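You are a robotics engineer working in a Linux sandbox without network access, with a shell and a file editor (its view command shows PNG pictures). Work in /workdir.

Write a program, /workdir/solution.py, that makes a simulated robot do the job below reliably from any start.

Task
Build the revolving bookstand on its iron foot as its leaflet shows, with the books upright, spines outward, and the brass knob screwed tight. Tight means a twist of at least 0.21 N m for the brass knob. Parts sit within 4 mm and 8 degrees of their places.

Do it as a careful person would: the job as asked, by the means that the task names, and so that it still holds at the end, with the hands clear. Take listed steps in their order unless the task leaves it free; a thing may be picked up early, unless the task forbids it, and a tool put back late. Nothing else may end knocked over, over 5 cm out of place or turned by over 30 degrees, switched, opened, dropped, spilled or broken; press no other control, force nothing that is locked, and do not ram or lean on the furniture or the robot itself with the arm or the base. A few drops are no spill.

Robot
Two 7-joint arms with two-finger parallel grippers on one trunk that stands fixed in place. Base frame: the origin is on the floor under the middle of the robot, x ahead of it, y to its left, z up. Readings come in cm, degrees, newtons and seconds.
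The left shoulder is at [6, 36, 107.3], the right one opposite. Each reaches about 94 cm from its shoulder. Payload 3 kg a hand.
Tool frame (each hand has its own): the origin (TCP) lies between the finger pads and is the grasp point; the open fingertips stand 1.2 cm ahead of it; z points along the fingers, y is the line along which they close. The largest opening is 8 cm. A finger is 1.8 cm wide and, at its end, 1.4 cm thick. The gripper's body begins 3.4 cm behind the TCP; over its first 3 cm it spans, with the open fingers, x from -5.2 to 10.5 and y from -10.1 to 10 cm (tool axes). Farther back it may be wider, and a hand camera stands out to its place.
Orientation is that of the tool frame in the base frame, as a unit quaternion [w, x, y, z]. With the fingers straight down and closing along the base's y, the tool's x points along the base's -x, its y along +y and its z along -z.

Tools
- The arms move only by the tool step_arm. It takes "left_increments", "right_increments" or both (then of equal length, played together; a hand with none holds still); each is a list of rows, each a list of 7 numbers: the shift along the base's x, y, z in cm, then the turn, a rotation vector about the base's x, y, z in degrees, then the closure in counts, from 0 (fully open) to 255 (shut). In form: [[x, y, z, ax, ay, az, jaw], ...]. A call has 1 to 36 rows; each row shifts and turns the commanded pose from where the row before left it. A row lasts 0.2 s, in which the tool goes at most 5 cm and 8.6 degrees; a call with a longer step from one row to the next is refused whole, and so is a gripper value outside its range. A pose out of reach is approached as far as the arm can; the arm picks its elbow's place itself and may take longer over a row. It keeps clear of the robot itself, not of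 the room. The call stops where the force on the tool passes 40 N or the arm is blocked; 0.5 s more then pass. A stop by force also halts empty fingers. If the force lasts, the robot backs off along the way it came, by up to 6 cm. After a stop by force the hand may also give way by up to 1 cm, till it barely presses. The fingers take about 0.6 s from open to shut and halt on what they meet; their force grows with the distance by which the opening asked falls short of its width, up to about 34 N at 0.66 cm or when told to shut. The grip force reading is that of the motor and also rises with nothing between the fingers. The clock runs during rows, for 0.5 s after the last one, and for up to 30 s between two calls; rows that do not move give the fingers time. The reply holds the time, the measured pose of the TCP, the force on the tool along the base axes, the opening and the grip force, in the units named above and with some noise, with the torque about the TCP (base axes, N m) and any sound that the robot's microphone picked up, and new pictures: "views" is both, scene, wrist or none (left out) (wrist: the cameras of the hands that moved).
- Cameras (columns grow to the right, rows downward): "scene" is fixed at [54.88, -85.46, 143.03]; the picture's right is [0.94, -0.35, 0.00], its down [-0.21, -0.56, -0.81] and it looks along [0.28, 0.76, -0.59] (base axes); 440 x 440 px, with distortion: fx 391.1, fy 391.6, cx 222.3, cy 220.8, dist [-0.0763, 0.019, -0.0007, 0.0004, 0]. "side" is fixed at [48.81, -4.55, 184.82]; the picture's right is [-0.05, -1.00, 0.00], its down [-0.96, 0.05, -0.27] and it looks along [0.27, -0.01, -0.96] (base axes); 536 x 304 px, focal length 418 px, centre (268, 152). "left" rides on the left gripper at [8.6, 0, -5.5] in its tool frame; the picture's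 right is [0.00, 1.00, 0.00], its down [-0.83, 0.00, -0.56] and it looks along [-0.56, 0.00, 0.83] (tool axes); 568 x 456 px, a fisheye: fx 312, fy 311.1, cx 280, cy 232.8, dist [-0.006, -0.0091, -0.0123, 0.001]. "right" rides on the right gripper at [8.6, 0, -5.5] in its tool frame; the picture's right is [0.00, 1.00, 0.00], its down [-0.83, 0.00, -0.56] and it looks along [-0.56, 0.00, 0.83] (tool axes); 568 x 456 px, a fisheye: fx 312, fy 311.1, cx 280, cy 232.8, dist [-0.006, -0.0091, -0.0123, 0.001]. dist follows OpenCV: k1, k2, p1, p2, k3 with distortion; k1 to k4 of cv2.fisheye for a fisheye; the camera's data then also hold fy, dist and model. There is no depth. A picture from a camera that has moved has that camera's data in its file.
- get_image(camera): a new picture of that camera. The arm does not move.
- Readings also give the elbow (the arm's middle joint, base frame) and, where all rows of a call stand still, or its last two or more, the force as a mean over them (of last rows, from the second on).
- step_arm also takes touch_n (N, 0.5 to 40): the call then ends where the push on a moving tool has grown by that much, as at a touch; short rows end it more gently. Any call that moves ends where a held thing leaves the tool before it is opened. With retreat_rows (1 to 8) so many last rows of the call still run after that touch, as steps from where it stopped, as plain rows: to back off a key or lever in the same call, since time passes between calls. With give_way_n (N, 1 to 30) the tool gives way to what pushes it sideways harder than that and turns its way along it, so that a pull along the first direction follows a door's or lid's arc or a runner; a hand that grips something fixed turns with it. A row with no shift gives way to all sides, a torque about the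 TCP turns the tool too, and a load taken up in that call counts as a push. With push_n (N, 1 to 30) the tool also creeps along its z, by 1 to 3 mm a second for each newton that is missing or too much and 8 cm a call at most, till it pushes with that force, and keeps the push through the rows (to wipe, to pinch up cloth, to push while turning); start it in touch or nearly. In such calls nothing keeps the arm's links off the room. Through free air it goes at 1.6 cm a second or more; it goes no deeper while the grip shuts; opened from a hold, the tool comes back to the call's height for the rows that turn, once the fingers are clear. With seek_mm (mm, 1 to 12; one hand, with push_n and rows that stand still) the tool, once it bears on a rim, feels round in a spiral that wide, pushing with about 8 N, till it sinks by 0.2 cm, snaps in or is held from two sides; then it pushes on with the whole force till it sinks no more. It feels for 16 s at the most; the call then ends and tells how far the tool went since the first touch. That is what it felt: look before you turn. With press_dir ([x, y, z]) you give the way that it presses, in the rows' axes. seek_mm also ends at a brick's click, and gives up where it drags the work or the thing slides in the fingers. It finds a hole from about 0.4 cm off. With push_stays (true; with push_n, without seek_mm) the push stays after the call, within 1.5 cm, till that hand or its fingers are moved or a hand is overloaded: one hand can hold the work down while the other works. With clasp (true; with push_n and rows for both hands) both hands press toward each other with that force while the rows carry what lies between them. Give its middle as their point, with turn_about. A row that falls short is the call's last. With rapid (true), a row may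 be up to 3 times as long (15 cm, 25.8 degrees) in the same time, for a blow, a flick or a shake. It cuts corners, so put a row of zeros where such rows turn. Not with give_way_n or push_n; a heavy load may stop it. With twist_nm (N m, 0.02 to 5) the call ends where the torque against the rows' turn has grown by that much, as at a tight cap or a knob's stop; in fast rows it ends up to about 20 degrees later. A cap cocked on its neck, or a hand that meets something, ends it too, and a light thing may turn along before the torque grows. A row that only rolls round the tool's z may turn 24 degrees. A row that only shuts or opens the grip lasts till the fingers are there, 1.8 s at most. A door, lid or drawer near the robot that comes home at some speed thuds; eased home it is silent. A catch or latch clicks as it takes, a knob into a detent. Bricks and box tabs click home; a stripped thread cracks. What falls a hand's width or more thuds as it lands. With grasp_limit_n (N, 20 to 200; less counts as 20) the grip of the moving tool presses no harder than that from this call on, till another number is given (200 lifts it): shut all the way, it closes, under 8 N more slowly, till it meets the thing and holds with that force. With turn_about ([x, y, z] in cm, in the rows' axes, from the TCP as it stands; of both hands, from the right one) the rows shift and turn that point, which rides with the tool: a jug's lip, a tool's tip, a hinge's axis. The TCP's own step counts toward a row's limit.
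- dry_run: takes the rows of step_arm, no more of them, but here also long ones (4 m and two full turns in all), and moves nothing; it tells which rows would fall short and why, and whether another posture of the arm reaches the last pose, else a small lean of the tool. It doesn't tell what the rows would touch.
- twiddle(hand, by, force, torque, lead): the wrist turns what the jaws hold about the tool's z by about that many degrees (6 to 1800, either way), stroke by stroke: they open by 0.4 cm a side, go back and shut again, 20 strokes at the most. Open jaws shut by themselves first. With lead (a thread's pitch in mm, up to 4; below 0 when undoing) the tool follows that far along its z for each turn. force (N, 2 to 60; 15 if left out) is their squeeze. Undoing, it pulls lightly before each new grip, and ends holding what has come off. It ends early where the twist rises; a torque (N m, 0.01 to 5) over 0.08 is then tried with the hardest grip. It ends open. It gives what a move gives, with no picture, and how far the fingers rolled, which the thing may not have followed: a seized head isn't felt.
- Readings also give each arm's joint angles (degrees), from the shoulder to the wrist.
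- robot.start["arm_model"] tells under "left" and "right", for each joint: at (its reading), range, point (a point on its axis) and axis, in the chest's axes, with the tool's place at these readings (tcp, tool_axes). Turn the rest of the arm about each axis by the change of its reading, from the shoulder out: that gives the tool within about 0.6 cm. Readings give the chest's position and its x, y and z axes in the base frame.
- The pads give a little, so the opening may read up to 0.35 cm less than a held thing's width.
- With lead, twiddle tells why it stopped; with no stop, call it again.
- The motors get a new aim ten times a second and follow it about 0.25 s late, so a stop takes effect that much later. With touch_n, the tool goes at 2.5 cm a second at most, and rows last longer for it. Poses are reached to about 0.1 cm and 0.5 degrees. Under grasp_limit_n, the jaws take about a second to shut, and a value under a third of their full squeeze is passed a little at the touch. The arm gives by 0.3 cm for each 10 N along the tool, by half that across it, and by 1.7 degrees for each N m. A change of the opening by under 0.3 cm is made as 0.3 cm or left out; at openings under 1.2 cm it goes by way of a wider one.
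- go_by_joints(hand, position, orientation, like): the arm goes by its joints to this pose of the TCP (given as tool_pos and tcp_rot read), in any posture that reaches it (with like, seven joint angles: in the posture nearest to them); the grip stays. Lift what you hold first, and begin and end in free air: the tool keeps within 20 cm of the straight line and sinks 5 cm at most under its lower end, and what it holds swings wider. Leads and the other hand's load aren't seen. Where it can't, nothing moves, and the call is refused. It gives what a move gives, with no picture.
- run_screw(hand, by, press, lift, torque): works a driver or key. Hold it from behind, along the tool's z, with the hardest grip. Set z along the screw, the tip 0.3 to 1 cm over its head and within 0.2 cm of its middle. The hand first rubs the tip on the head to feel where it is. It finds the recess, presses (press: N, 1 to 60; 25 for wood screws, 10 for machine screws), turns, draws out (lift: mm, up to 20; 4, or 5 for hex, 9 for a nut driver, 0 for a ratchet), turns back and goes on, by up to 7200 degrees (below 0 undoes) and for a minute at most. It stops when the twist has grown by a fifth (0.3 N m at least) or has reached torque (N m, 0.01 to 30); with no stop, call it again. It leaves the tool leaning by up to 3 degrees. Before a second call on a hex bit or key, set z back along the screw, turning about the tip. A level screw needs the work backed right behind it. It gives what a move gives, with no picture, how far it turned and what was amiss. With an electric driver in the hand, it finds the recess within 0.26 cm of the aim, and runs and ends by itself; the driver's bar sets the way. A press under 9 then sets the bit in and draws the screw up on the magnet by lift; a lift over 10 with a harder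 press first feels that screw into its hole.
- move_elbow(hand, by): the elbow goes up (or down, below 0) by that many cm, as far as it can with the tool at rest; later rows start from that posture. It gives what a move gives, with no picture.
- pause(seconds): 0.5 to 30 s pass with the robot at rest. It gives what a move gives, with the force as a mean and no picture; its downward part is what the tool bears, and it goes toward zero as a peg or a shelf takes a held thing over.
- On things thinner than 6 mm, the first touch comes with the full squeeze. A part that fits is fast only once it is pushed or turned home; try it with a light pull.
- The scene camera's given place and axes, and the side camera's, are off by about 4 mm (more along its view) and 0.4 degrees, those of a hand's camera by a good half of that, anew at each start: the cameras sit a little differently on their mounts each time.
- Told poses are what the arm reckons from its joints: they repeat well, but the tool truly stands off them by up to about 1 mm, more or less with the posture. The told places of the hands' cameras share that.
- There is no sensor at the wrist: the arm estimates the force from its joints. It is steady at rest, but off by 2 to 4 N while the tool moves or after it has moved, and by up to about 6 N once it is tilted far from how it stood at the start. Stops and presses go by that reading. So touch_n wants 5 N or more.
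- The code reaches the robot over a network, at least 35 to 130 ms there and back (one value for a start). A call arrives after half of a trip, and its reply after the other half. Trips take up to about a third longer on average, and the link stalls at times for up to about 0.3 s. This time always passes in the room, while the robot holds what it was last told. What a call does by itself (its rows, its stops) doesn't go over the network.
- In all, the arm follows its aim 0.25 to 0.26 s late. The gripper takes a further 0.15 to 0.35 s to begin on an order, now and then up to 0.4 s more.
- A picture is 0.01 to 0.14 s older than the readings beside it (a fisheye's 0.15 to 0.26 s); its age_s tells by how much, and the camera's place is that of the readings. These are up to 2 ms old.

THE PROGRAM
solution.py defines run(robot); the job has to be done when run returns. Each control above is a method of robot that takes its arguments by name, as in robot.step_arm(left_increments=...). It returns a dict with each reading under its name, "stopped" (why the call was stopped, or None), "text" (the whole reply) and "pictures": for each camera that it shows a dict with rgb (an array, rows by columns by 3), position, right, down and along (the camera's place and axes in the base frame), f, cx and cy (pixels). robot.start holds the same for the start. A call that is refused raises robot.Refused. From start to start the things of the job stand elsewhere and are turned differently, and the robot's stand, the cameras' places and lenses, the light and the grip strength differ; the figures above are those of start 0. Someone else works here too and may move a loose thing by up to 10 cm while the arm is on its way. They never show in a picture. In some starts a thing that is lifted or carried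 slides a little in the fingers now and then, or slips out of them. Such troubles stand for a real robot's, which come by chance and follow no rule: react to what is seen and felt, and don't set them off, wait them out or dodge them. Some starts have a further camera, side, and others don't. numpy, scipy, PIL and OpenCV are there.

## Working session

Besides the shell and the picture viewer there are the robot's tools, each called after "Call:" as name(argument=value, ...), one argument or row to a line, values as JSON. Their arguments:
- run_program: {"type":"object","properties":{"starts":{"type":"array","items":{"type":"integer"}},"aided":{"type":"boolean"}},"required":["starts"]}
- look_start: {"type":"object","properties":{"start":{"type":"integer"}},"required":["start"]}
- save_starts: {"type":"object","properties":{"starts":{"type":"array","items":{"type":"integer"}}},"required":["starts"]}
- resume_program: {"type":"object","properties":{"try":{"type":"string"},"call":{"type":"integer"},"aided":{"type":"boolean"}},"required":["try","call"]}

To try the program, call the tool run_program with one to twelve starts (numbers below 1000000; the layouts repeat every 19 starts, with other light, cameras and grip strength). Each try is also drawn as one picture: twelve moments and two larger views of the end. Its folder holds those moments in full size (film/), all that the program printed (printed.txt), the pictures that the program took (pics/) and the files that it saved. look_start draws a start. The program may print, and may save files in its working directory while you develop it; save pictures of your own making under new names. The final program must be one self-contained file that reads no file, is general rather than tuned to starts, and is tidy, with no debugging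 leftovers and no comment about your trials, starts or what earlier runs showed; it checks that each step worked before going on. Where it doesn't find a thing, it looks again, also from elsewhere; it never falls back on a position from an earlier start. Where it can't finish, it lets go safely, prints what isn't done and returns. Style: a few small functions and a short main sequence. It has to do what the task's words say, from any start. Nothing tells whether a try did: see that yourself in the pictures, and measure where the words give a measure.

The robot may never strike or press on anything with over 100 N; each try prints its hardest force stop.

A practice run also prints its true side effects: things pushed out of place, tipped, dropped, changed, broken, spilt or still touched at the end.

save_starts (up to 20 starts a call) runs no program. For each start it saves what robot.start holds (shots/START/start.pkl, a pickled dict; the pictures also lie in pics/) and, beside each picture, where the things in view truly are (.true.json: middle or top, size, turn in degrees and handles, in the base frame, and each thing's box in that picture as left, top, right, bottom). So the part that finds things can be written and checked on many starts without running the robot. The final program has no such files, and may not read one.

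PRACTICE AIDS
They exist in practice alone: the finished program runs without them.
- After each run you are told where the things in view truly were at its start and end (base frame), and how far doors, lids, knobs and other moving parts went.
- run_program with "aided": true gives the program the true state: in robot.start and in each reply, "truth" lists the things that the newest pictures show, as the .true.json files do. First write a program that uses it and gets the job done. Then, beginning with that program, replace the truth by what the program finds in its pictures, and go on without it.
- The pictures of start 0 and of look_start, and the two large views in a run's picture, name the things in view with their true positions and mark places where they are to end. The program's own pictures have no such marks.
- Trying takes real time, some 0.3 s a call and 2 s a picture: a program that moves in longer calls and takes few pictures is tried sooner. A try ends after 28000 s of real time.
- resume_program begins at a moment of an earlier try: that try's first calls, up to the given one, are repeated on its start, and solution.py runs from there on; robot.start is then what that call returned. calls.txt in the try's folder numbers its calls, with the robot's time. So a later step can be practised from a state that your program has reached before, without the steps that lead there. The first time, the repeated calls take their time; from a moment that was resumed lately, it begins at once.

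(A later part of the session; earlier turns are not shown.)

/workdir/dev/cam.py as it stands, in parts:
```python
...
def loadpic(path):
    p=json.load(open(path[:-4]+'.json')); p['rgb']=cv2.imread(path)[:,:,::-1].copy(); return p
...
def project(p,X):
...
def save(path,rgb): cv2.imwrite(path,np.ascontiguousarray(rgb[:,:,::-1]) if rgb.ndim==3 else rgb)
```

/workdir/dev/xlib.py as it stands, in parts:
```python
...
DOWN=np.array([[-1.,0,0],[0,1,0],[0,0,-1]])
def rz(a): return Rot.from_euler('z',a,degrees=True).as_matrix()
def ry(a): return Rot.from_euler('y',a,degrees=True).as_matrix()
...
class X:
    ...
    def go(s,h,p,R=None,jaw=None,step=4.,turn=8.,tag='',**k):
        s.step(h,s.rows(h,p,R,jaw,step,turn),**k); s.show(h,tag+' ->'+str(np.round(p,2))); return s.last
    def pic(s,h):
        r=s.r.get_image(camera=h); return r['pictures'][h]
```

Call:
run_program(
  starts=[0],
)

```text
start 0: the program ran to its end; ended at 16 s after 21 calls; force stops 0; side effects: none; picture: runs/003_start0/film.png
truly, at the start (base frame, cm): iron foot middle [74.1, -4.2, 77.4], turned -142.0 degrees; turning shelf middle [81.0, 15.0, 81.6], turned -88.0 degrees; divider panel middle [73.5, 29.5, 79.8], turned -90.0 degrees; divider panel middle [77.8, 29.5, 79.8], turned -90.0 degrees; divider panel middle [82.1, 29.5, 79.8], turned -90.0 degrees; divider panel middle [86.4, 29.5, 79.8], turned -90.0 degrees; corner post middle [73.5, -42.0, 80.1], turned -90.0 degrees; corner post middle [77.8, -42.0, 80.1], turned -90.0 degrees; corner post middle [82.1, -42.0, 80.1], turned -90.0 degrees; corner post middle [86.4, -42.0, 80.1], turned -90.0 degrees; red miniature book middle [60.0, 12.1, 78.7], turned 31.0 degrees; red miniature book middle [60.6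, -32.8, 78.7], turned -90.0 degrees; blue miniature book middle [72.4, -23.7, 78.7], turned 62.0 degrees; blue miniature book middle [69.0, 25.9, 78.7], turned -13.0 degrees; yellow miniature book middle [57.6, -6.2, 78.7], turned 137.0 degrees; yellow miniature book middle [70.3, -32.3, 78.7], turned -177.0 degrees
truly, at the end (base frame, cm): iron foot middle [74.1, -4.2, 77.4], turned -142.0 degrees; turning shelf middle [81.0, 15.0, 81.6], turned -88.0 degrees; divider panel middle [73.5, 29.5, 79.8], turned -90.0 degrees; divider panel middle [77.8, 29.5, 79.8], turned -90.0 degrees; divider panel middle [82.1, 29.5, 79.8], turned -90.0 degrees; divider panel middle [86.4, 29.5, 79.8], turned -90.0 degrees; corner post middle [73.5, -42.0, 80.1], turned -90.0 degrees; corner post middle [77.8, -42.0, 80.1], turned -90.0 degrees; corner post middle [82.1, -42.0, 80.1], turned -90.0 degrees; corner post middle [86.4, -42.0, 80.1], turned -90.0 degrees; red miniature book middle [60.0, 12.1, 78.7], turned 31.0 degrees; red miniature book middle [60.6, -32.8, 78.7], turned -90.0 degrees; blue miniature book middle [72.4, -23.7, 78.7], turned 62.0 degrees; blue miniature book middle [69.0, 25.9, 78.7], turned -13.0 degrees; yellow miniature book middle [57.6, -6.2, 78.7], turned 137.0 degrees; yellow miniature book middle [70.3, -32.3, 78.7], turned -177.0 degrees
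.7, 21.8, 5.5] stop None
 ->[ 98 -17  94] right t 6.7 p [ 94.63 -21.63  93.25] rpy [  0.3 -30.    0. ] F [-1.3, 0.7, -2.1] T [0.16, 0.09, 0.17] open 8.0 gf 0.0 J [11.0, 74.1, -3.6, 29.8, -2.4, 46.6, 12.1] stop None
 ->[ 98 -27  94] right t 8.4 p [ 94.73 -21.88  93.29] rpy [  0.3 -30.2  -0.1] F [-0.2, 0.7, -0.2] T [-0.1, 0.16, 0.07] open 8.0 gf 0.1 J [10.7, 75.4, -3.6, 27.4, -2.2, 47.5, 11.8] stop None
 ->[ 98 -37  94] right t 9.5 p [ 95.31 -25.78  93.4 ] rpy [  0.3 -30.1  -0.1] F [-0.7, -0.1, -1.5] T [-0.09, -0.03, -0.13] open 8.0 gf 0.1 J [7.8, 75.8, -2.9, 26.5, -1.1, 47.8, 8.4] stop None
 ->[ 98 -46  94] right t 10.6 p [ 95.83 -31.34  93.72] rpy [  0.2 -30.3   0.1] F [-0.6, 0.8, -1.0] T [0.02, 0.28, -0.07] open 8.0 gf 0.0 J [3.8, 76.3, -2.4, 25.2, 0.8, 48.3, 3.5] stop None
 ->[ 96 -46  88] right t 12.0 p [ 95.7  -40.54  90.18] rpy [  0.  -30.3   0. ] F [-0.8, 0.3, -0.2] T [0.06, 0.23, -0.04] open 8.0 gf 0.1 J [-3.2, 77.5, 0.4, 28.2, 1.7, 44.2, -4.1] stop None
 ->[ 96 -36  88] right t 13.3 p [ 95.69 -37.41  88.65] rpy [  0.  -30.1   0. ] F [-1.1, 0.2, -0.8] T [0.09, 0.08, -0.05] open 8.0 gf 0.0 J [-0.9, 77.0, -0.2, 31.4, 0.9, 41.6, -1.4] stop None
 ->[ 96 -27  88] right t 14.6 p [ 95.66 -32.8   88.45] rpy [ -0.1 -30.    0. ] F [0.0, 1.2, -0.2] T [-0.07, 0.22, -0.19] open 8.0 gf 0.0 J [2.5, 79.2, -1.1, 27.5, -0.4, 43.3, 2.8] stop None
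 ->[ 96 -17  88] right t 15.5 p [ 95.48 -29.84  88.34] rpy [ -0.1 -30.1  -0.1] F [-1.6, 0.3, -0.5] T [0.17, 0.05, 0.02] open 8.0 gf 0.1 J [4.7, 80.0, -1.6, 26.3, -1.3, 43.8, 5.6] stop None
time: 15.5
left_tool_pos: [55.33, 14.27, 101.97]
left_tcp_rot: [0.0, 0.002, 1.0, 0.001]
left_ft_force: [0.7, -0.4, -0.5]
left_ft_torque: [-0.02, 0.09, 0.13]
left_opening: 8.0
left_gripper_force: 0.0
left_joint angles: [18.4, 1.8, 5.4, 124.3, -0.4, 54.0, 23.8]
left_elbow: [14.5, 32.31, 138.61]
right_tool_pos: [95.48, -29.84, 88.34]
right_tcp_rot: [0.26, 0.001, 0.966, -0.001]
right_ft_force: [-1.6, 0.3, -0.5]
right_ft_torque: [0.17, 0.05, 0.02]
right_opening: 8.0
right_gripper_force: 0.1
right_joint angles: [4.7, 80.0, -1.6, 26.3, -1.3, 43.8, 5.6]
right_elbow: [38.51, -33.62, 104.71]
right hand out of reach, approached as far as the arm can: row 1 (row 1: the arm is stretched; short by 1.0 cm and 0.0 degrees)
right joints allow a turn about the tool's z of: [120.0, -220.0]
chest position: [-0.01, 0.0, 107.3]
chest axes: [[1.0, -0.0001, 0.0], [0.0001, 1.0, -0.0001], [0.0, 0.0001, 1.0]]
dict_keys(['stopped', 'text', 'taken', 'pictures']) taken
```

```bash
cd /workdir; ls runs/003_start0 runs/003_start0/*/; head -c 2500 runs/003_start0/printed.txt; cat runs/003_start0/calls.txt | cut -c1-200
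```

```text
runs/003_start0:
calls.txt
film
film.png
pics
printed.txt
solution.py

runs/003_start0/film/:
00_0s.png
01_0s.png
02_7s.png
03_7s.png
04_7s.png
05_7s.png
06_12s.png
07_12s.png
08_12s.png
09_12s.png
10_16s.png
11_16s.png

runs/003_start0/pics/:
000_left.json
000_left.png
000_right.json
000_right.png
000_scene.json
000_scene.png
000_side.json
000_side.png
004_right.json
004_right.png
007_right.json
007_right.png
009_right.json
009_right.png
011_right.json
011_right.png
013_right.json
013_right.png
016_right.json
016_right.png
018_right.json
018_right.png
020_right.json
020_right.png
022_right.json
022_right.png
023_right.json
023_right.png
 ->[ 70 -36 104] right t 2.0 p [ 70.04 -36.01 104.  ] rpy [ -0.3 -29.8   0.1] F [-1.4, 0.7, 0.5] T [0.03, 0.04, -0.14] open 8.0 gf 0.1 J [1.2, 7.5, -1.2, 125.2, -0.1, 17.5, 0.2] stop None
right hand would fall short: row 8 (row 8: the arm is stretched; short by 1.7 cm and 0.0 degrees; no clear posture reaches the last pose from here)
 ->[ 88 -31  92] right t 4.7 p [ 87.93 -31.09  92.08] rpy [  0.2 -30.2  -0.2] F [-1.1, 0.1, -0.4] T [0.2, 0.11, -0.18] open 8.0 gf 0.0 J [4.9, 47.1, -1.8, 81.0, -1.7, 21.8, 5.5] stop None
 ->[ 98 -17  94] right t 6.7 p [ 94.63 -21.63  93.25] rpy [  0.3 -30.    0. ] F [-1.3, 0.7, -2.1] T [0.16, 0.09, 0.17] open 8.0 gf 0.0 J [11.0, 74.1, -3.6, 29.8, -2.4, 46.6, 12.1] stop None
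 ->[ 98 -27  94] right t 8.4 p [ 94.73 -21.88  93.29] rpy [  0.3 -30.2  -0.1] F [-0.2, 0.7, -0.2] T [-0.1, 0.16, 0.07] open 8.0 gf 0.1 J [10.7, 75.4, -3.6, 27.4, -2.2, 47.5, 11.8] stop None
 ->[ 98 -37  94] right t 9.5 p [ 95.31 -25.78  93.4 ] rpy [  0.3 -30.1  -0.1] F [-0.7, -0.1, -1.5] T [-0.09, -0.03, -0.13] open 8.0 gf 0.1 J [7.8, 75.8, -2.9, 26.5, -1.1, 47.8, 8.4] stop None
 ->[ 98 -46  94] right t 10.6 p [ 95.83 -31.34  93.72] rpy [  0.2 -30.3   0.1] F [-0.6, 0.8, -1.0] T [0.02, 0.28, -0.07] open 8.0 gf 0.0 J [3.8, 76.3, -2.4, 25.2, 0.8, 48.3, 3.5] stop None
 ->[ 96 -46  88] right t 12.0 p [ 95.7  -40.54  90.18] rpy [  0.  -30.3   0. ] F [-0.8, 0.3, -0.2] T [0.06, 0.23, -0.04] open 8.0 gf 0.1 J [-3.2, 77.5, 0.4, 28.2, 1.7, 44.2, -4.1] stop None
 ->[ 96 -36  88] right t 13.3 p [ 95.69 -37.41  88.65] rpy [  0.  -30.1   0. ] F [-1.1, 0.2, -0.8] T [0.09, 0.08, -0.05] open 8.0 gf 0.0 J [-0.9, 77.0, -0.2, 31.4, 0.9, 41.6, -1.4] stop None
 ->[ 96 -27  88] right t 14.6 p [ 95.66 -32.8   88.45] rpy [ -0.1 -30.    0. ] F [0.0, 1.2, -0.2] T [-0.07, 0.22, -0.19] open 8.0 gf 0.0 J [2.5, 79.2, -1.1, 27.5, -0.4, 43.3, 2.8] stop None
 ->[ 96 -17  88] right t 15.5 p [ 95.48 -29.84  88.34] rpy [ -0.1 -30.1  -0.1] F [-1.6, 0.3, -0.5] T [0.17, 0.05, 0.02] open 8.0 gf 0.1 J [4.7, 80.0, -1.6, 26.3, -1.3, 43.8, 5.6] stop None
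time: 15.5
left_tool_pos: [55.33, 14.27, 101.97]
left_tcp_rot: [0.0, 0.002, 1.0, 0.001]
left_ft_force: [0.7, -0.4, -0.5]
left_ft_torque: [-0.02, 0.09, 0.13]
left_opening: 8.0
left_gripper_force: 0.0
left_joint angles: [18.4, 1.8, 5.4, 124.3, -0.4, 54.0, 23.8]
left_elbow: [14.5, 32.31, 138.61]
right_tool_pos: [95.48, -29.84, 88.34]
right_tcp_rot: [0.26, 0.001, 0.966, -0.001]
right_ft_force: [-1.6, 0.3, -0.5]
right_ft_torque: [0.17, 0.05, 0.02]
right_op1 2.0 s step_arm
2 2.1 s dry_run
3 4.7 s step_arm
4 4.8 s get_image
5 6.7 s step_arm
6 6.8 s get_image
7 8.4 s step_arm
8 8.4 s get_image
9 9.5 s step_arm
10 9.6 s get_image
11 10.6 s step_arm
12 10.7 s get_image
13 12.0 s step_arm
14 12.1 s get_image
15 13.3 s step_arm
16 13.4 s get_image
17 14.6 s step_arm
18 14.7 s get_image
19 15.5 s step_arm
20 15.6 s get_image
21 15.7 s get_image
```

```bash
cd /workdir; python3 -c "
import sys; sys.path.insert(0,'dev')
from cam import *
o=np.array([103.1,-10.2,74.3]); ex=np.array([-2.15,-42.2,0]); ex/=np.linalg.norm(ex)
hor=np.cross(ex,[0,0,1.]); hor*=np.sign(hor[0])
a=np.radians(30); ey=hor*np.sin(a)+np.array([0,0,np.cos(a)])
for n in ['009','018']:
    p=loadpic(f'runs/003_start0/pics/{n}_right.png')
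    s=42
    u,v=np.meshgrid(np.arange(44*s)/s-1,31-np.arange(32*s)/s)
    X=o+u[...,None]*ex+v[...,None]*ey
    uv=project(p,X).astype(np.float32)
    save(f'v/leaf{n}.png',cv2.remap(p['rgb'],uv[...,0],uv[...,1],cv2.INTER_LANCZOS4))
"
```

```text
(no output)
```

View /workdir/v/leaf009.png

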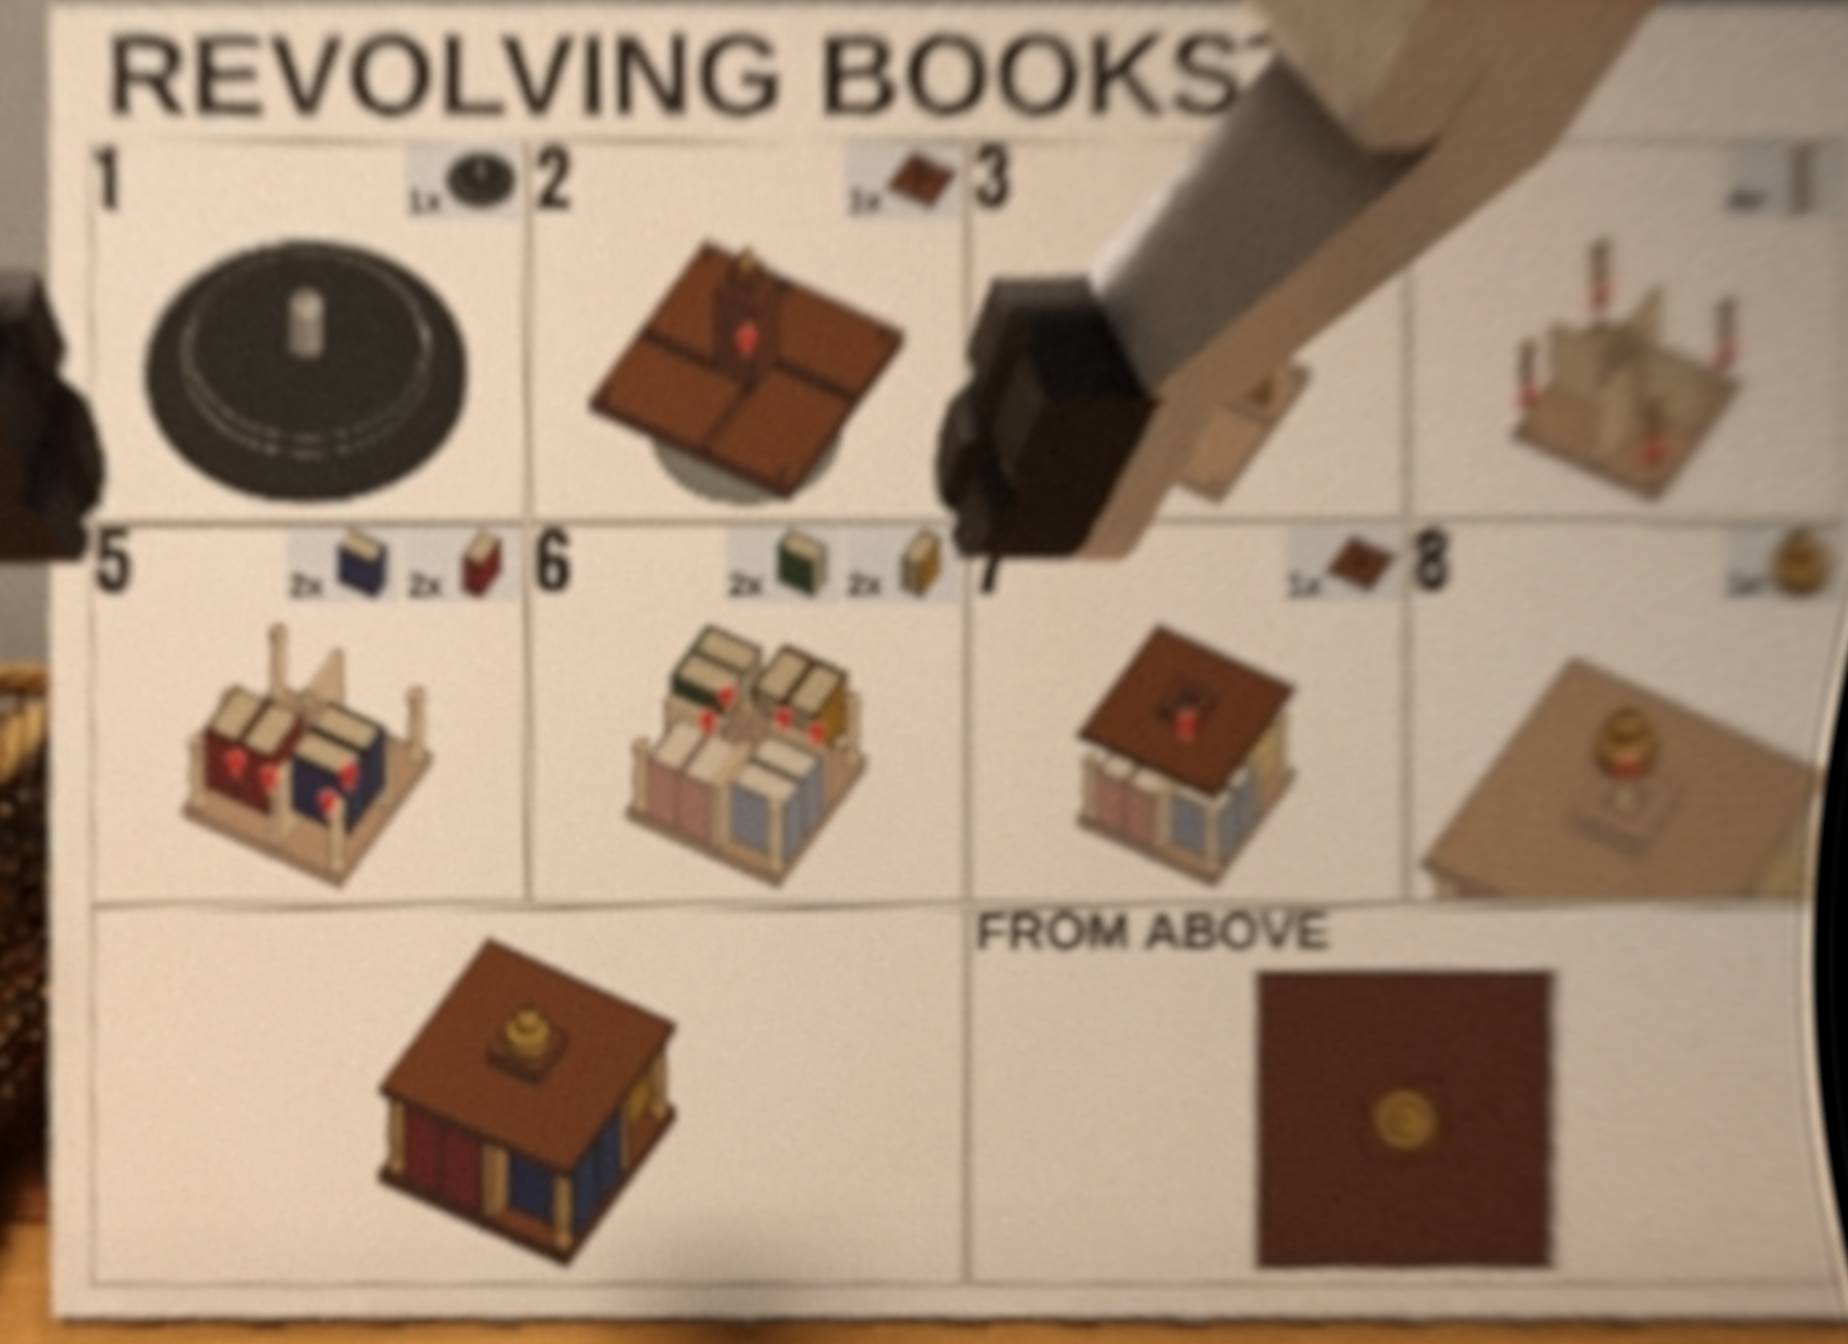

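```bash
cd /workdir; cat > dev/e2.py <<'E'
CAM=np.array([8.6,0,-5.5])
def look(x,h,target,dist,az,el,jaw=None):
    """camera looks at target from azimuth az (direction of view), el deg below horizontal"""
    R=rz(az)@ry(-(56-el))@DOWN
    d=rz(az)@np.array([np.cos(np.radians(el)),0,-np.sin(np.radians(el))])
    p=np.array(target)-d*dist-R@CAM
    x.go(h,p,R,jaw); x.go(h,p,R); return x.pic(h)
def run(robot):
    x=X(robot)
    x.go('right',[70,-36,104],ry(-30)@DOWN)
    o=np.array([103.1,-10.2,74.3]); ex=np.array([-2.15,-42.2,0]); ex/=np.linalg.norm(ex)
    hor=np.cross(ex,[0,0,1.]); hor*=np.sign(hor[0])
    a=np.radians(30); ey=hor*np.sin(a)+np.array([0,0,np.cos(a)])
    x.go('right',[88,-20,95],ry(-55)@DOWN)
    for u,v in [(11.5,4.5),(6.5,13),(17,13),(27,13),(37,13),(37,22),(27,22),(17,22)]:
        look(x,'right',o+u*ex+(v+2.5)*ey,14.5,0,5)
    x.go('right',[80,-30,100],ry(-20)@DOWN)
    # parts, right hand
    look(x,'right',[88.5,-28,76],20,0,56)
    look(x,'right',[80,-42,80],20,0,56)
    x.go('right',[70,-30,95],DOWN)
    look(x,'right',[80,-42,80],20,-50,50)
    x.go('right',[70,-30,95],DOWN)
    look(x,'right',[74.1,-4.2,77],16,30,50)
    x.go('right',[60,-20,95],DOWN)
    look(x,'right',[56,-27.3,76],14,0,50)
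    x.go('right',[50,-36,105],DOWN)
    x.go('left',[70,15,100],DOWN)
    look(x,'left',[81,15,77],25,0,70)
    look(x,'left',[81,15,77],25,0,56)
    x.go('left',[65,15,100],DOWN)
    look(x,'left',[81,15,80],18,0,40)
    x.go('left',[65,15,100],DOWN)
    look(x,'left',[80,29.5,80],20,0,56)
    look(x,'left',[80,29.5,80],20,40,56)
E
cat dev/xlib.py dev/e2.py > solution.py
```

```text
(no output)
```

Call:
run_program(
  starts=[0],
)

```text
start 0: the program ran to its end; ended at 63 s after 64 calls; force stops 0; side effects: none; picture: runs/004_start0/film.png
truly, at the start (base frame, cm): iron foot middle [74.1, -4.2, 77.4], turned -142.0 degrees; turning shelf middle [81.0, 15.0, 81.6], turned -88.0 degrees; divider panel middle [73.5, 29.5, 79.8], turned -90.0 degrees; divider panel middle [77.8, 29.5, 79.8], turned -90.0 degrees; divider panel middle [82.1, 29.5, 79.8], turned -90.0 degrees; divider panel middle [86.4, 29.5, 79.8], turned -90.0 degrees; corner post middle [73.5, -42.0, 80.1], turned -90.0 degrees; corner post middle [77.8, -42.0, 80.1], turned -90.0 degrees; corner post middle [82.1, -42.0, 80.1], turned -90.0 degrees; corner post middle [86.4, -42.0, 80.1], turned -90.0 degrees; red miniature book middle [60.0, 12.1, 78.7], turned 31.0 degrees; red miniature book middle [60.6, -32.8, 78.7], turned -90.0 degrees; blue miniature book middle [72.4, -23.7, 78.7], turned 62.0 degrees; blue miniature book middle [69.0, 25.9, 78.7], turned -13.0 degrees; yellow miniature book middle [57.6, -6.2, 78.7], turned 137.0 degrees; yellow miniature book middle [70.3, -32.3, 78.7], turned -177.0 degrees
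truly, at the end (base frame, cm): iron foot middle [74.1, -4.2, 77.4], turned -142.0 degrees; turning shelf middle [81.0, 15.0, 81.6], turned -88.0 degrees; divider panel middle [73.5, 29.5, 79.8], turned -90.0 degrees; divider panel middle [77.8, 29.5, 79.8], turned -90.0 degrees; divider panel middle [82.1, 29.5, 79.8], turned -90.0 degrees; divider panel middle [86.4, 29.5, 79.8], turned -90.0 degrees; corner post middle [73.5, -42.0, 80.1], turned -90.0 degrees; corner post middle [77.8, -42.0, 80.1], turned -90.0 degrees; corner post middle [82.1, -42.0, 80.1], turned -90.0 degrees; corner post middle [86.4, -42.0, 80.1], turned -90.0 degrees; red miniature book middle [60.0, 12.1, 78.7], turned 31.0 degrees; red miniature book middle [60.6, -32.8, 78.7], turned -90.0 degrees; blue miniature book middle [72.4, -23.7, 78.7], turned 62.0 degrees; blue miniature book middle [69.0, 25.9, 78.7], turned -13.0 degrees; yellow miniature book middle [57.6, -6.2, 78.7], turned 137.0 degrees; yellow miniature book middle [70.3, -32.3, 78.7], turned -177.0 degrees
5, -17.2, -4.4, 140.4, -1.3, 56.7, 0.9] stop None
 ->[ 70  15 100] left t 46.8 p [ 70.04  15.08 100.02] rpy [ 0.1  0.2 -0.2] F [0.3, -1.1, 0.2] T [0.06, -0.07, 0.05] open 8.0 gf 0.1 J [15.4, 25.6, 3.2, 93.5, -1.6, 61.1, 18.9] stop None
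 ->[79.46 15.   93.08] left t 48.6 p [78.7  15.03 93.52] rpy [ 0.  12.7  0.2] F [-0.8, -0.4, 1.5] T [0.02, -0.12, 0.19] open 8.0 gf 0.1 J [14.3, 69.7, 3.3, 25.1, 0.4, 97.5, 16.1] stop None
 ->[79.46 15.   93.08] left t 49.4 p [78.65 15.01 93.48] rpy [ 0.  12.9  0.4] F [0.8, -1.4, 1.1] T [0.01, -0.01, 0.08] open 8.0 gf 0.0 J [14.3, 69.5, 3.3, 25.6, 0.4, 97.4, 16.1] stop None
 ->[75.62 15.   92.23] left t 50.9 p [75.6  15.09 92.25] rpy [-0.2  0.1 -0.3] F [1.9, 0.3, 0.2] T [-0.12, 0.18, 0.08] open 8.0 gf 0.1 J [14.6, 40.6, 2.8, 80.9, -1.9, 58.5, 17.4] stop None
 ->[75.62 15.   92.23] left t 51.7 p [75.62 14.93 92.3 ] rpy [ 0.2 -0.1  0.3] F [-0.2, 0.6, 1.6] T [-0.12, -0.05, 0.04] open 8.0 gf 0.0 J [15.0, 40.7, 2.5, 80.7, -2.2, 58.6, 18.3] stop None
 ->[ 65  15 100] left t 53.2 p [64.98 15.03 99.97] rpy [-0.2 -0.1 -0.2] F [1.0, -0.3, 0.8] T [0.08, 0.06, 0.06] open 8.0 gf 0.0 J [16.0, 17.2, 3.9, 106.4, -1.2, 56.3, 20.1] stop None
 ->[76.99 15.   88.65] left t 54.9 p [76.93 14.95 88.63] rpy [  0.1 -15.3  -0.1] F [-1.0, -0.3, 1.3] T [-0.07, 0.07, -0.05] open 8.0 gf 0.1 J [17.2, 39.5, -0.3, 93.1, -8.1, 32.9, 23.1] stop None
 ->[76.99 15.   88.65] left t 55.7 p [77.07 15.06 88.73] rpy [ -0.2 -16.2   0.3] F [0.0, 1.7, -0.1] T [-0.16, 0.09, -0.08] open 8.0 gf 0.1 J [17.3, 39.3, -0.5, 93.7, -8.2, 31.7, 23.6] stop None
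 ->[ 65  15 100] left t 57.4 p [64.99 14.94 99.84] rpy [ 0.1 -0.6 -0. ] F [2.0, -0.3, 1.0] T [-0.03, 0.22, 0.15] open 8.0 gf 0.0 J [16.2, 17.1, 3.8, 106.9, -1.7, 55.5, 20.7] stop None
 ->[77.42 29.5  91.08] left t 59.2 p [77.42 29.54 91.24] rpy [-0.   0.2 -0.2] F [-0.3, -0.1, -1.1] T [0.0, 0.14, -0.05] open 8.0 gf 0.3 J [5.1, 39.6, 0.1, 84.2, -0.1, 56.5, 5.0] stop None
 ->[77.42 29.5  91.08] left t 60.0 p [77.39 29.53 90.97] rpy [ 0.1  0.1 -0.1] F [-0.3, -0.4, 1.6] T [0.12, 0.03, 0.01] open 8.0 gf 0.1 J [5.2, 39.6, 0.0, 84.5, -0.1, 56.0, 5.2] stop None
 ->[78.02 27.84 91.08] left t 62.0 p [78.07 27.82 91.17] rpy [ 0.   0.  40.5] F [-0.8, 0.9, 0.0] T [-0.05, -0.03, 0.03] open 8.0 gf 0.0 J [11.6, 41.3, -6.8, 81.6, 5.3, 57.4, 44.1] stop None
 ->[78.02 27.84 91.08] left t 62.8 p [78.07 27.8  91.05] rpy [ 0.   0.  39.8] F [0.6, 1.1, 2.2] T [-0.11, 0.12, 0.16] open 8.0 gf 0.0 J [11.6, 41.3, -6.6, 81.7, 5.2, 57.3, 43.5] stop None
```

```bash
cd /workdir; ls runs/004_start0/pics/*.png; cut -c1-130 runs/004_start0/printed.txt | head -22; cat > dev/mont.py <<'E'
import sys,cv2,numpy as np
def mont(files,out,cols,scale=1.,crop=None):
    ims=[]
    for f in files:
        im=cv2.imread(f) if isinstance(f,str) else f
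        if crop: im=im[crop[1]:crop[3],crop[0]:crop[2]]
        im=cv2.resize(im,None,fx=scale,fy=scale,interpolation=cv2.INTER_CUBIC)
        if isinstance(f,str): cv2.putText(im,f.split('/')[-1][:-4],(4,16),0,.55,(0,255,255),1)
        ims.append(im)
    H=max(i.shape[0] for i in ims); W=max(i.shape[1] for i in ims)
    ims=[np.pad(i,((0,H-i.shape[0]),(0,W-i.shape[1]),(0,0))) for i in ims]
    while len(ims)%cols: ims.append(np.zeros_like(ims[0]))
    cv2.imwrite(out,np.vstack([np.hstack(ims[i:i+cols]) for i in range(0,len(ims),cols)]))
if __name__=='__main__':
    mont(sys.argv[4:],sys.argv[1],int(sys.argv[2]),float(sys.argv[3]))
E
python3 -c "
import sys,glob; sys.path.insert(0,'dev')
from cam import *
from mont import mont
o=np.array([103.1,-10.2,74.3]); ex=np.array([-2.15,-42.2,0]); ex/=np.linalg.norm(ex)
hor=np.cross(ex,[0,0,1.]); hor*=np.sign(hor[0])
a=np.radians(30); ey=hor*np.sin(a)+np.array([0,0,np.cos(a)])
fs=[f for f in sorted(glob.glob('runs/004_start0/pics/*_right.png'))][1:9]
ims=[]
for f,(u0,v0) in zip(fs,[(11.5,4.5),(6.5,13),(17,13),(27,13),(37,13),(37,22),(27,22),(17,22)]):
    p=loadpic(f)
    s=70
    u,v=np.meshgrid(np.arange(11*s)/s-5.5+u0,v0+5.5-np.arange(10*s)/s)
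    X=o+u[...,None]*ex+v[...,None]*ey
    uv=project(p,X).astype(np.float32)
    ims.append(cv2.remap(p['rgb'],uv[...,0],uv[...,1],cv2.INTER_LANCZOS4)[:,:,::-1].copy())
mont(ims[:4],'v/a.png',2); mont(ims[4:],'v/b.png',2)
"
```

```text
runs/004_start0/pics/000_left.png
runs/004_start0/pics/000_right.png
runs/004_start0/pics/000_scene.png
runs/004_start0/pics/000_side.png
runs/004_start0/pics/006_right.png
runs/004_start0/pics/009_right.png
runs/004_start0/pics/013_right.png
runs/004_start0/pics/016_right.png
runs/004_start0/pics/019_right.png
runs/004_start0/pics/023_right.png
runs/004_start0/pics/026_right.png
runs/004_start0/pics/029_right.png
runs/004_start0/pics/034_right.png
runs/004_start0/pics/037_right.png
runs/004_start0/pics/042_right.png
runs/004_start0/pics/047_right.png
runs/004_start0/pics/052_right.png
runs/004_start0/pics/058_left.png
runs/004_start0/pics/062_left.png
runs/004_start0/pics/066_left.png
runs/004_start0/pics/071_left.png
runs/004_start0/pics/075_left.png
 ->[ 70 -36 104] right t 2.1 p [ 70.05 -36.   103.99] rpy [  0.2 -29.9  -0.2] F [-0.5, 1.0, 0.4] T [0.03, 0.11, -0.12] open 8.0 gf
 ->[ 88 -20  95] right t 4.9 p [ 87.9  -20.08  95.08] rpy [ -0.4 -54.9   0.4] F [-0.9, 2.1, -1.1] T [0.12, 0.12, -0.23] open 8.0 g
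 ->[101.25 -21.86  84.85] right t 6.5 p [ 97.13 -21.34  88.01] rpy [  0.  -52.6   0. ] F [-1.1, 1.3, 0.2] T [0.24, 0.14, 0.05] ope
 ->[101.25 -21.86  84.85] right t 8.1 p [ 97.15 -21.35  87.97] rpy [ -0.1 -52.5  -0.1] F [-1.2, 1.8, -1.3] T [0.14, 0.08, 0.03] op
 ->[105.75 -17.09  92.21] right t 9.0 p [ 97.09 -21.21  87.98] rpy [ -0.1 -52.5  -0.1] F [-1.7, 1.1, -1.9] T [0.24, 0.11, 0.05] op
 ->[105.75 -17.09  92.21] right t 10.0 p [ 97.07 -21.2   88.06] rpy [ -0.1 -52.5  -0.1] F [-1.3, 0.6, -1.7] T [0.22, 0.11, 0.02] o
 ->[105.22 -27.57  92.21] right t 10.9 p [ 97.2  -21.36  88.24] rpy [ -0.1 -52.5  -0.1] F [-1.0, 1.3, -1.3] T [0.14, 0.12, -0.06] 
 ->[105.22 -27.57  92.21] right t 11.8 p [ 97.29 -21.63  88.32] rpy [ -0.2 -52.5   0.1] F [-0.4, 0.9, -0.7] T [0.16, 0.31, -0.16] 
 ->[104.71 -37.56  92.21] right t 12.7 p [ 97.38 -22.2   88.42] rpy [  0.2 -52.   -0.3] F [-1.5, 1.2, -1.4] T [0.18, 0.07, -0.12] 
 ->[104.71 -37.56  92.21] right t 13.5 p [ 97.49 -22.69  88.59] rpy [  0.2 -52.   -0.3] F [-1.1, 1.0, -1.3] T [0.21, 0.21, 0.01] o
 ->[104.2  -47.55  92.21] right t 14.4 p [ 97.73 -23.93  88.9 ] rpy [  0.2 -52.   -0.2] F [-1.1, 1.3, -2.1] T [0.12, 0.04, -0.19] 
 ->[104.2  -47.55  92.21] right t 15.4 p [ 97.92 -25.16  89.03] rpy [  0.2 -52.   -0.3] F [-2.3, 0.8, -0.9] T [0.29, -0.02, 0.02] 
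 ->[108.69 -47.78 100.  ] right t 16.3 p [ 98.06 -25.99  89.41] rpy [  0.2 -52.   -0.3] F [-1.1, 1.9, -0.8] T [0.13, 0.15, -0.14] 
 ->[108.69 -47.78 100.  ] right t 17.2 p [ 98.2  -26.82  89.81] rpy [  0.2 -52.   -0.3] F [0.7, 0.4, -0.4] T [0.21, 0.22, -0.1] op
 ->[109.2  -37.79 100.  ] right t 18.1 p [ 98.27 -26.82  90.03] rpy [  0.2 -52.   -0.3] F [-0.4, 1.4, -1.2] T [0.15, 0.2, -0.1] op
 ->[109.2  -37.79 100.  ] right t 19.0 p [ 98.29 -26.97  90.04] rpy [  0.2 -52.   -0.3] F [-0.1, 1.3, -0.8] T [0.2, 0.17, -0.14] o
 ->[109.71 -27.8  100.  ] right t 19.9 p [ 98.3  -26.98  90.16] rpy [  0.2 -52.   -0.3] F [-0.7, 1.1, -0.9] T [0.15, 0.11, -0.17] 
 ->[109.71 -27.8  100.  ] right t 20.8 p [ 98.3  -26.97  90.17] rpy [  0.2 -52.   -0.3] F [-0.8, 1.1, -1.0] T [0.15, 0.09, -0.17] 
 ->[ 80 -30 100] right t 23.3 p [ 79.93 -30.01 100.11] rpy [  0.1 -20.    0.1] F [-1.0, 0.3, -0.1] T [0.07, 0.03, -0.2] open 8.0 g
 ->[ 85.92 -28.    87.08] right t 24.9 p [ 85.98 -28.05  87.16] rpy [-0.1  0.   0. ] F [0.3, 0.3, 0.8] T [0.03, 0.23, -0.19] open 
 ->[ 85.92 -28.    87.08] right t 25.7 p [ 85.91 -27.94  86.87] rpy [ 0.3 -0.   0.1] F [0.4, -0.5, -0.1] T [0.2, 0.32, -0.17] open
 ->[ 77.42 -42.    91.08] right t 27.5 p [ 77.4  -42.04  91.17] rpy [ 0.1 -0.1 -0.3] F [0.0, -0.9, 0.0] T [0.05, 0.21, -0.04] open
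```

View /workdir/v/a.png

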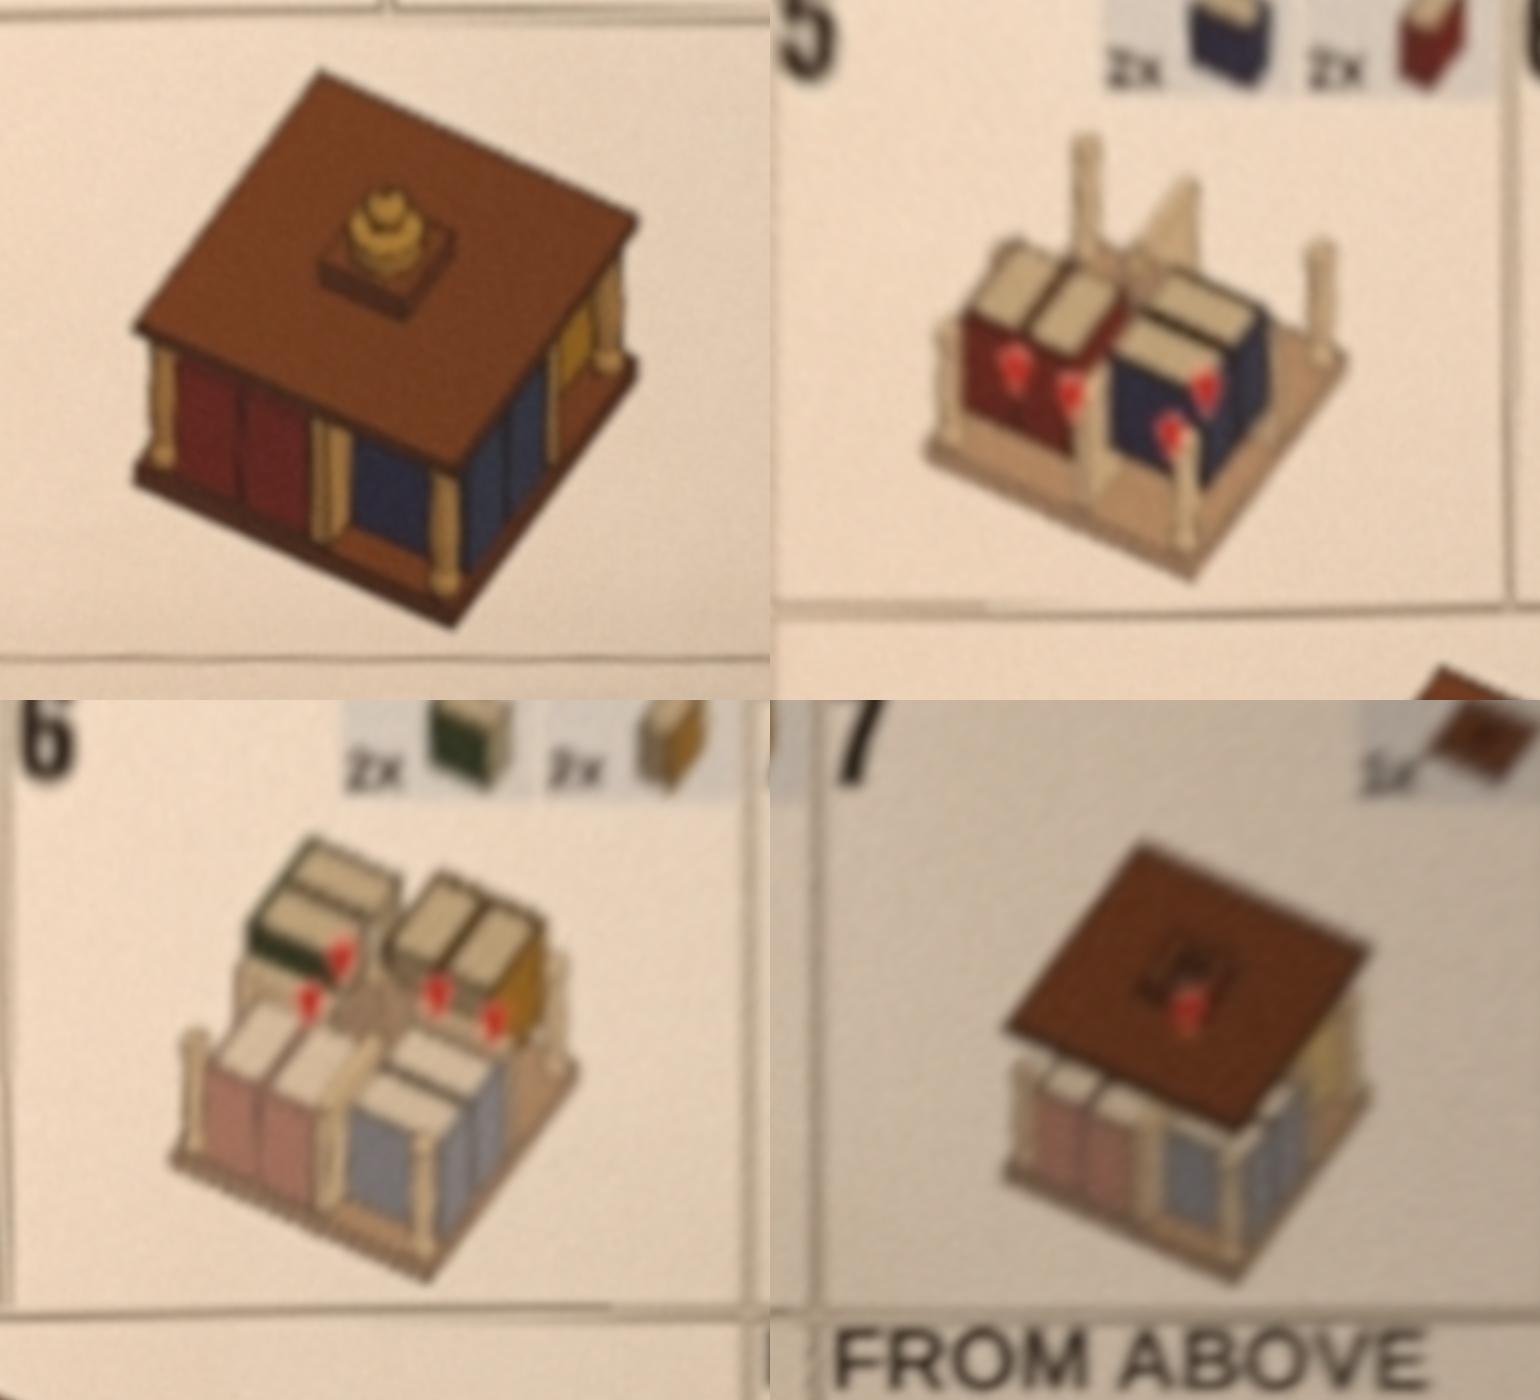

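View /workdir/v/b.png

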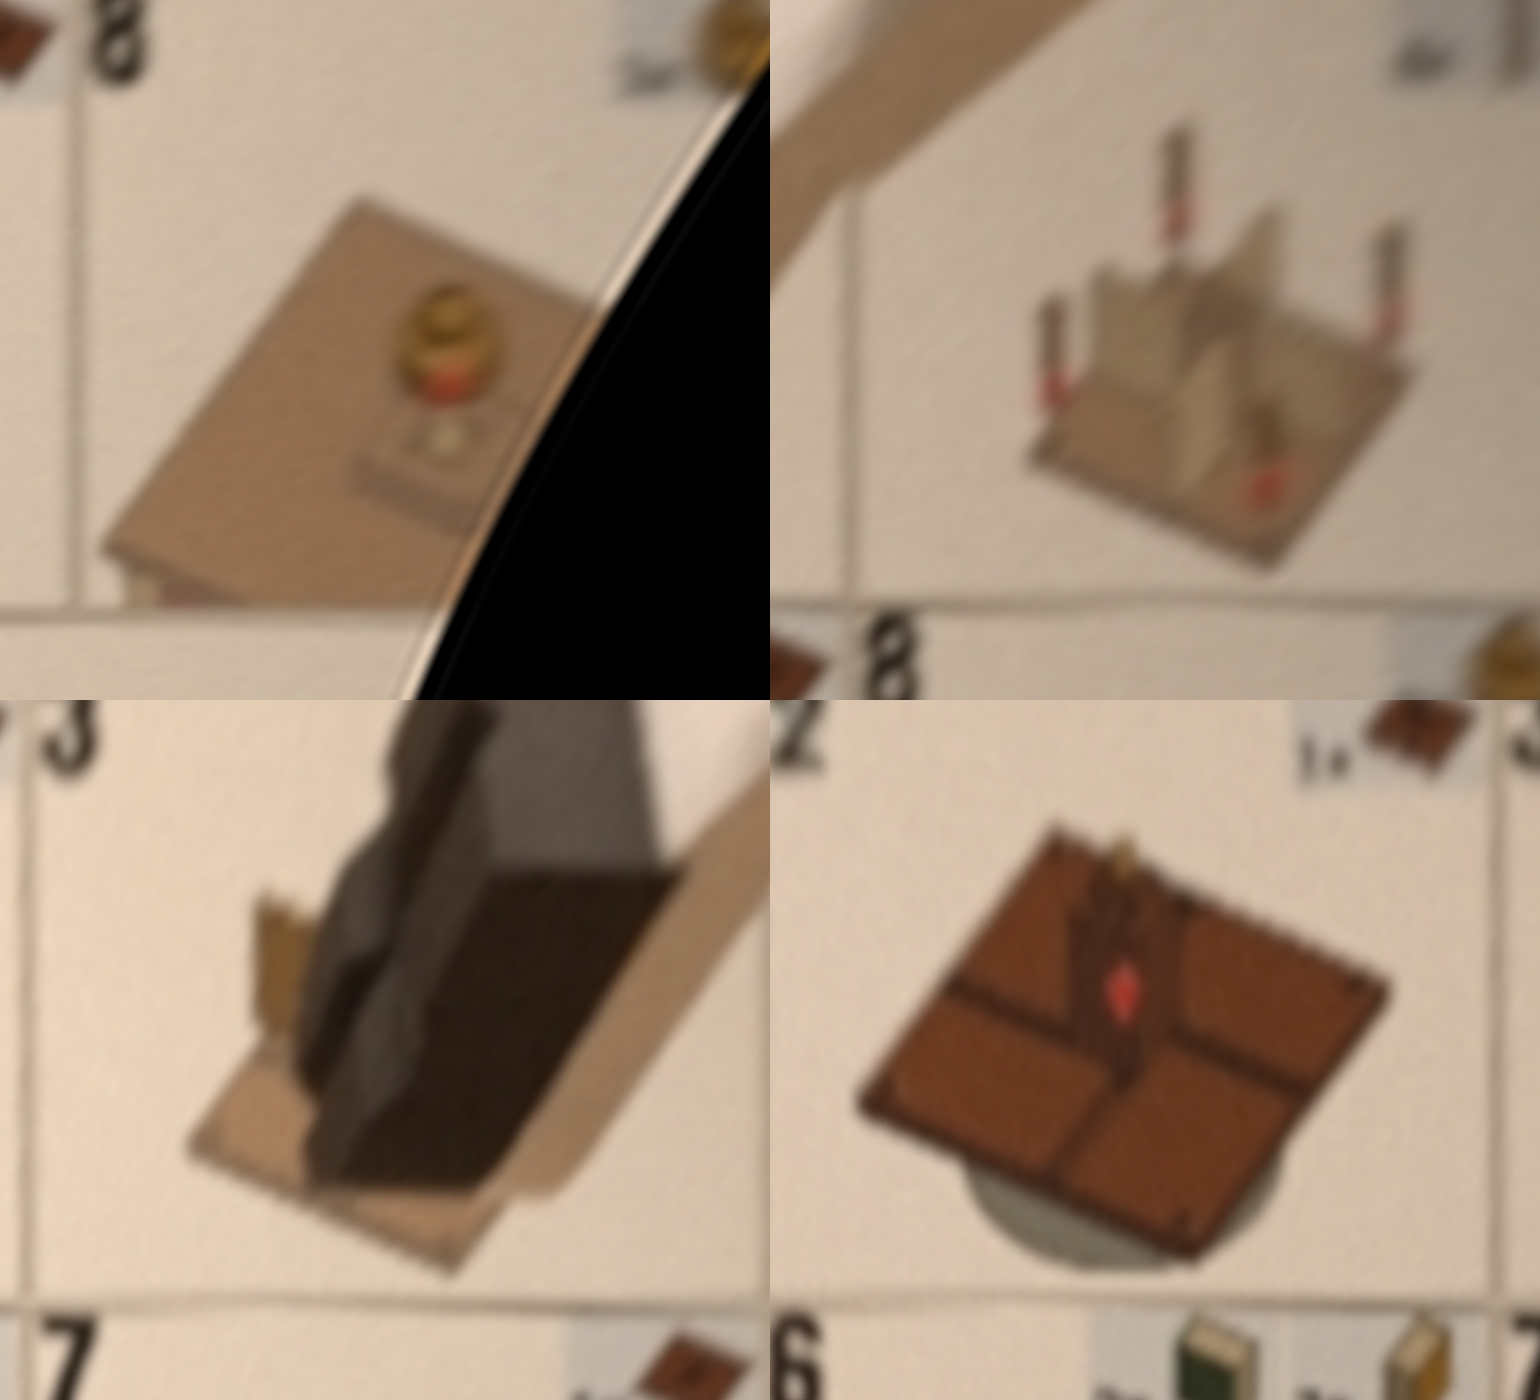

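```bash
cd /workdir; P=runs/004_start0/pics; python3 dev/mont.py v/a.png 2 1.7 $P/034_right.png $P/037_right.png $P/042_right.png $P/047_right.png;  python3 dev/mont.py v/b.png 2 1.7 $P/052_right.png $P/058_left.png $P/066_left.png $P/075_left.png
```

```text
(no output)
```

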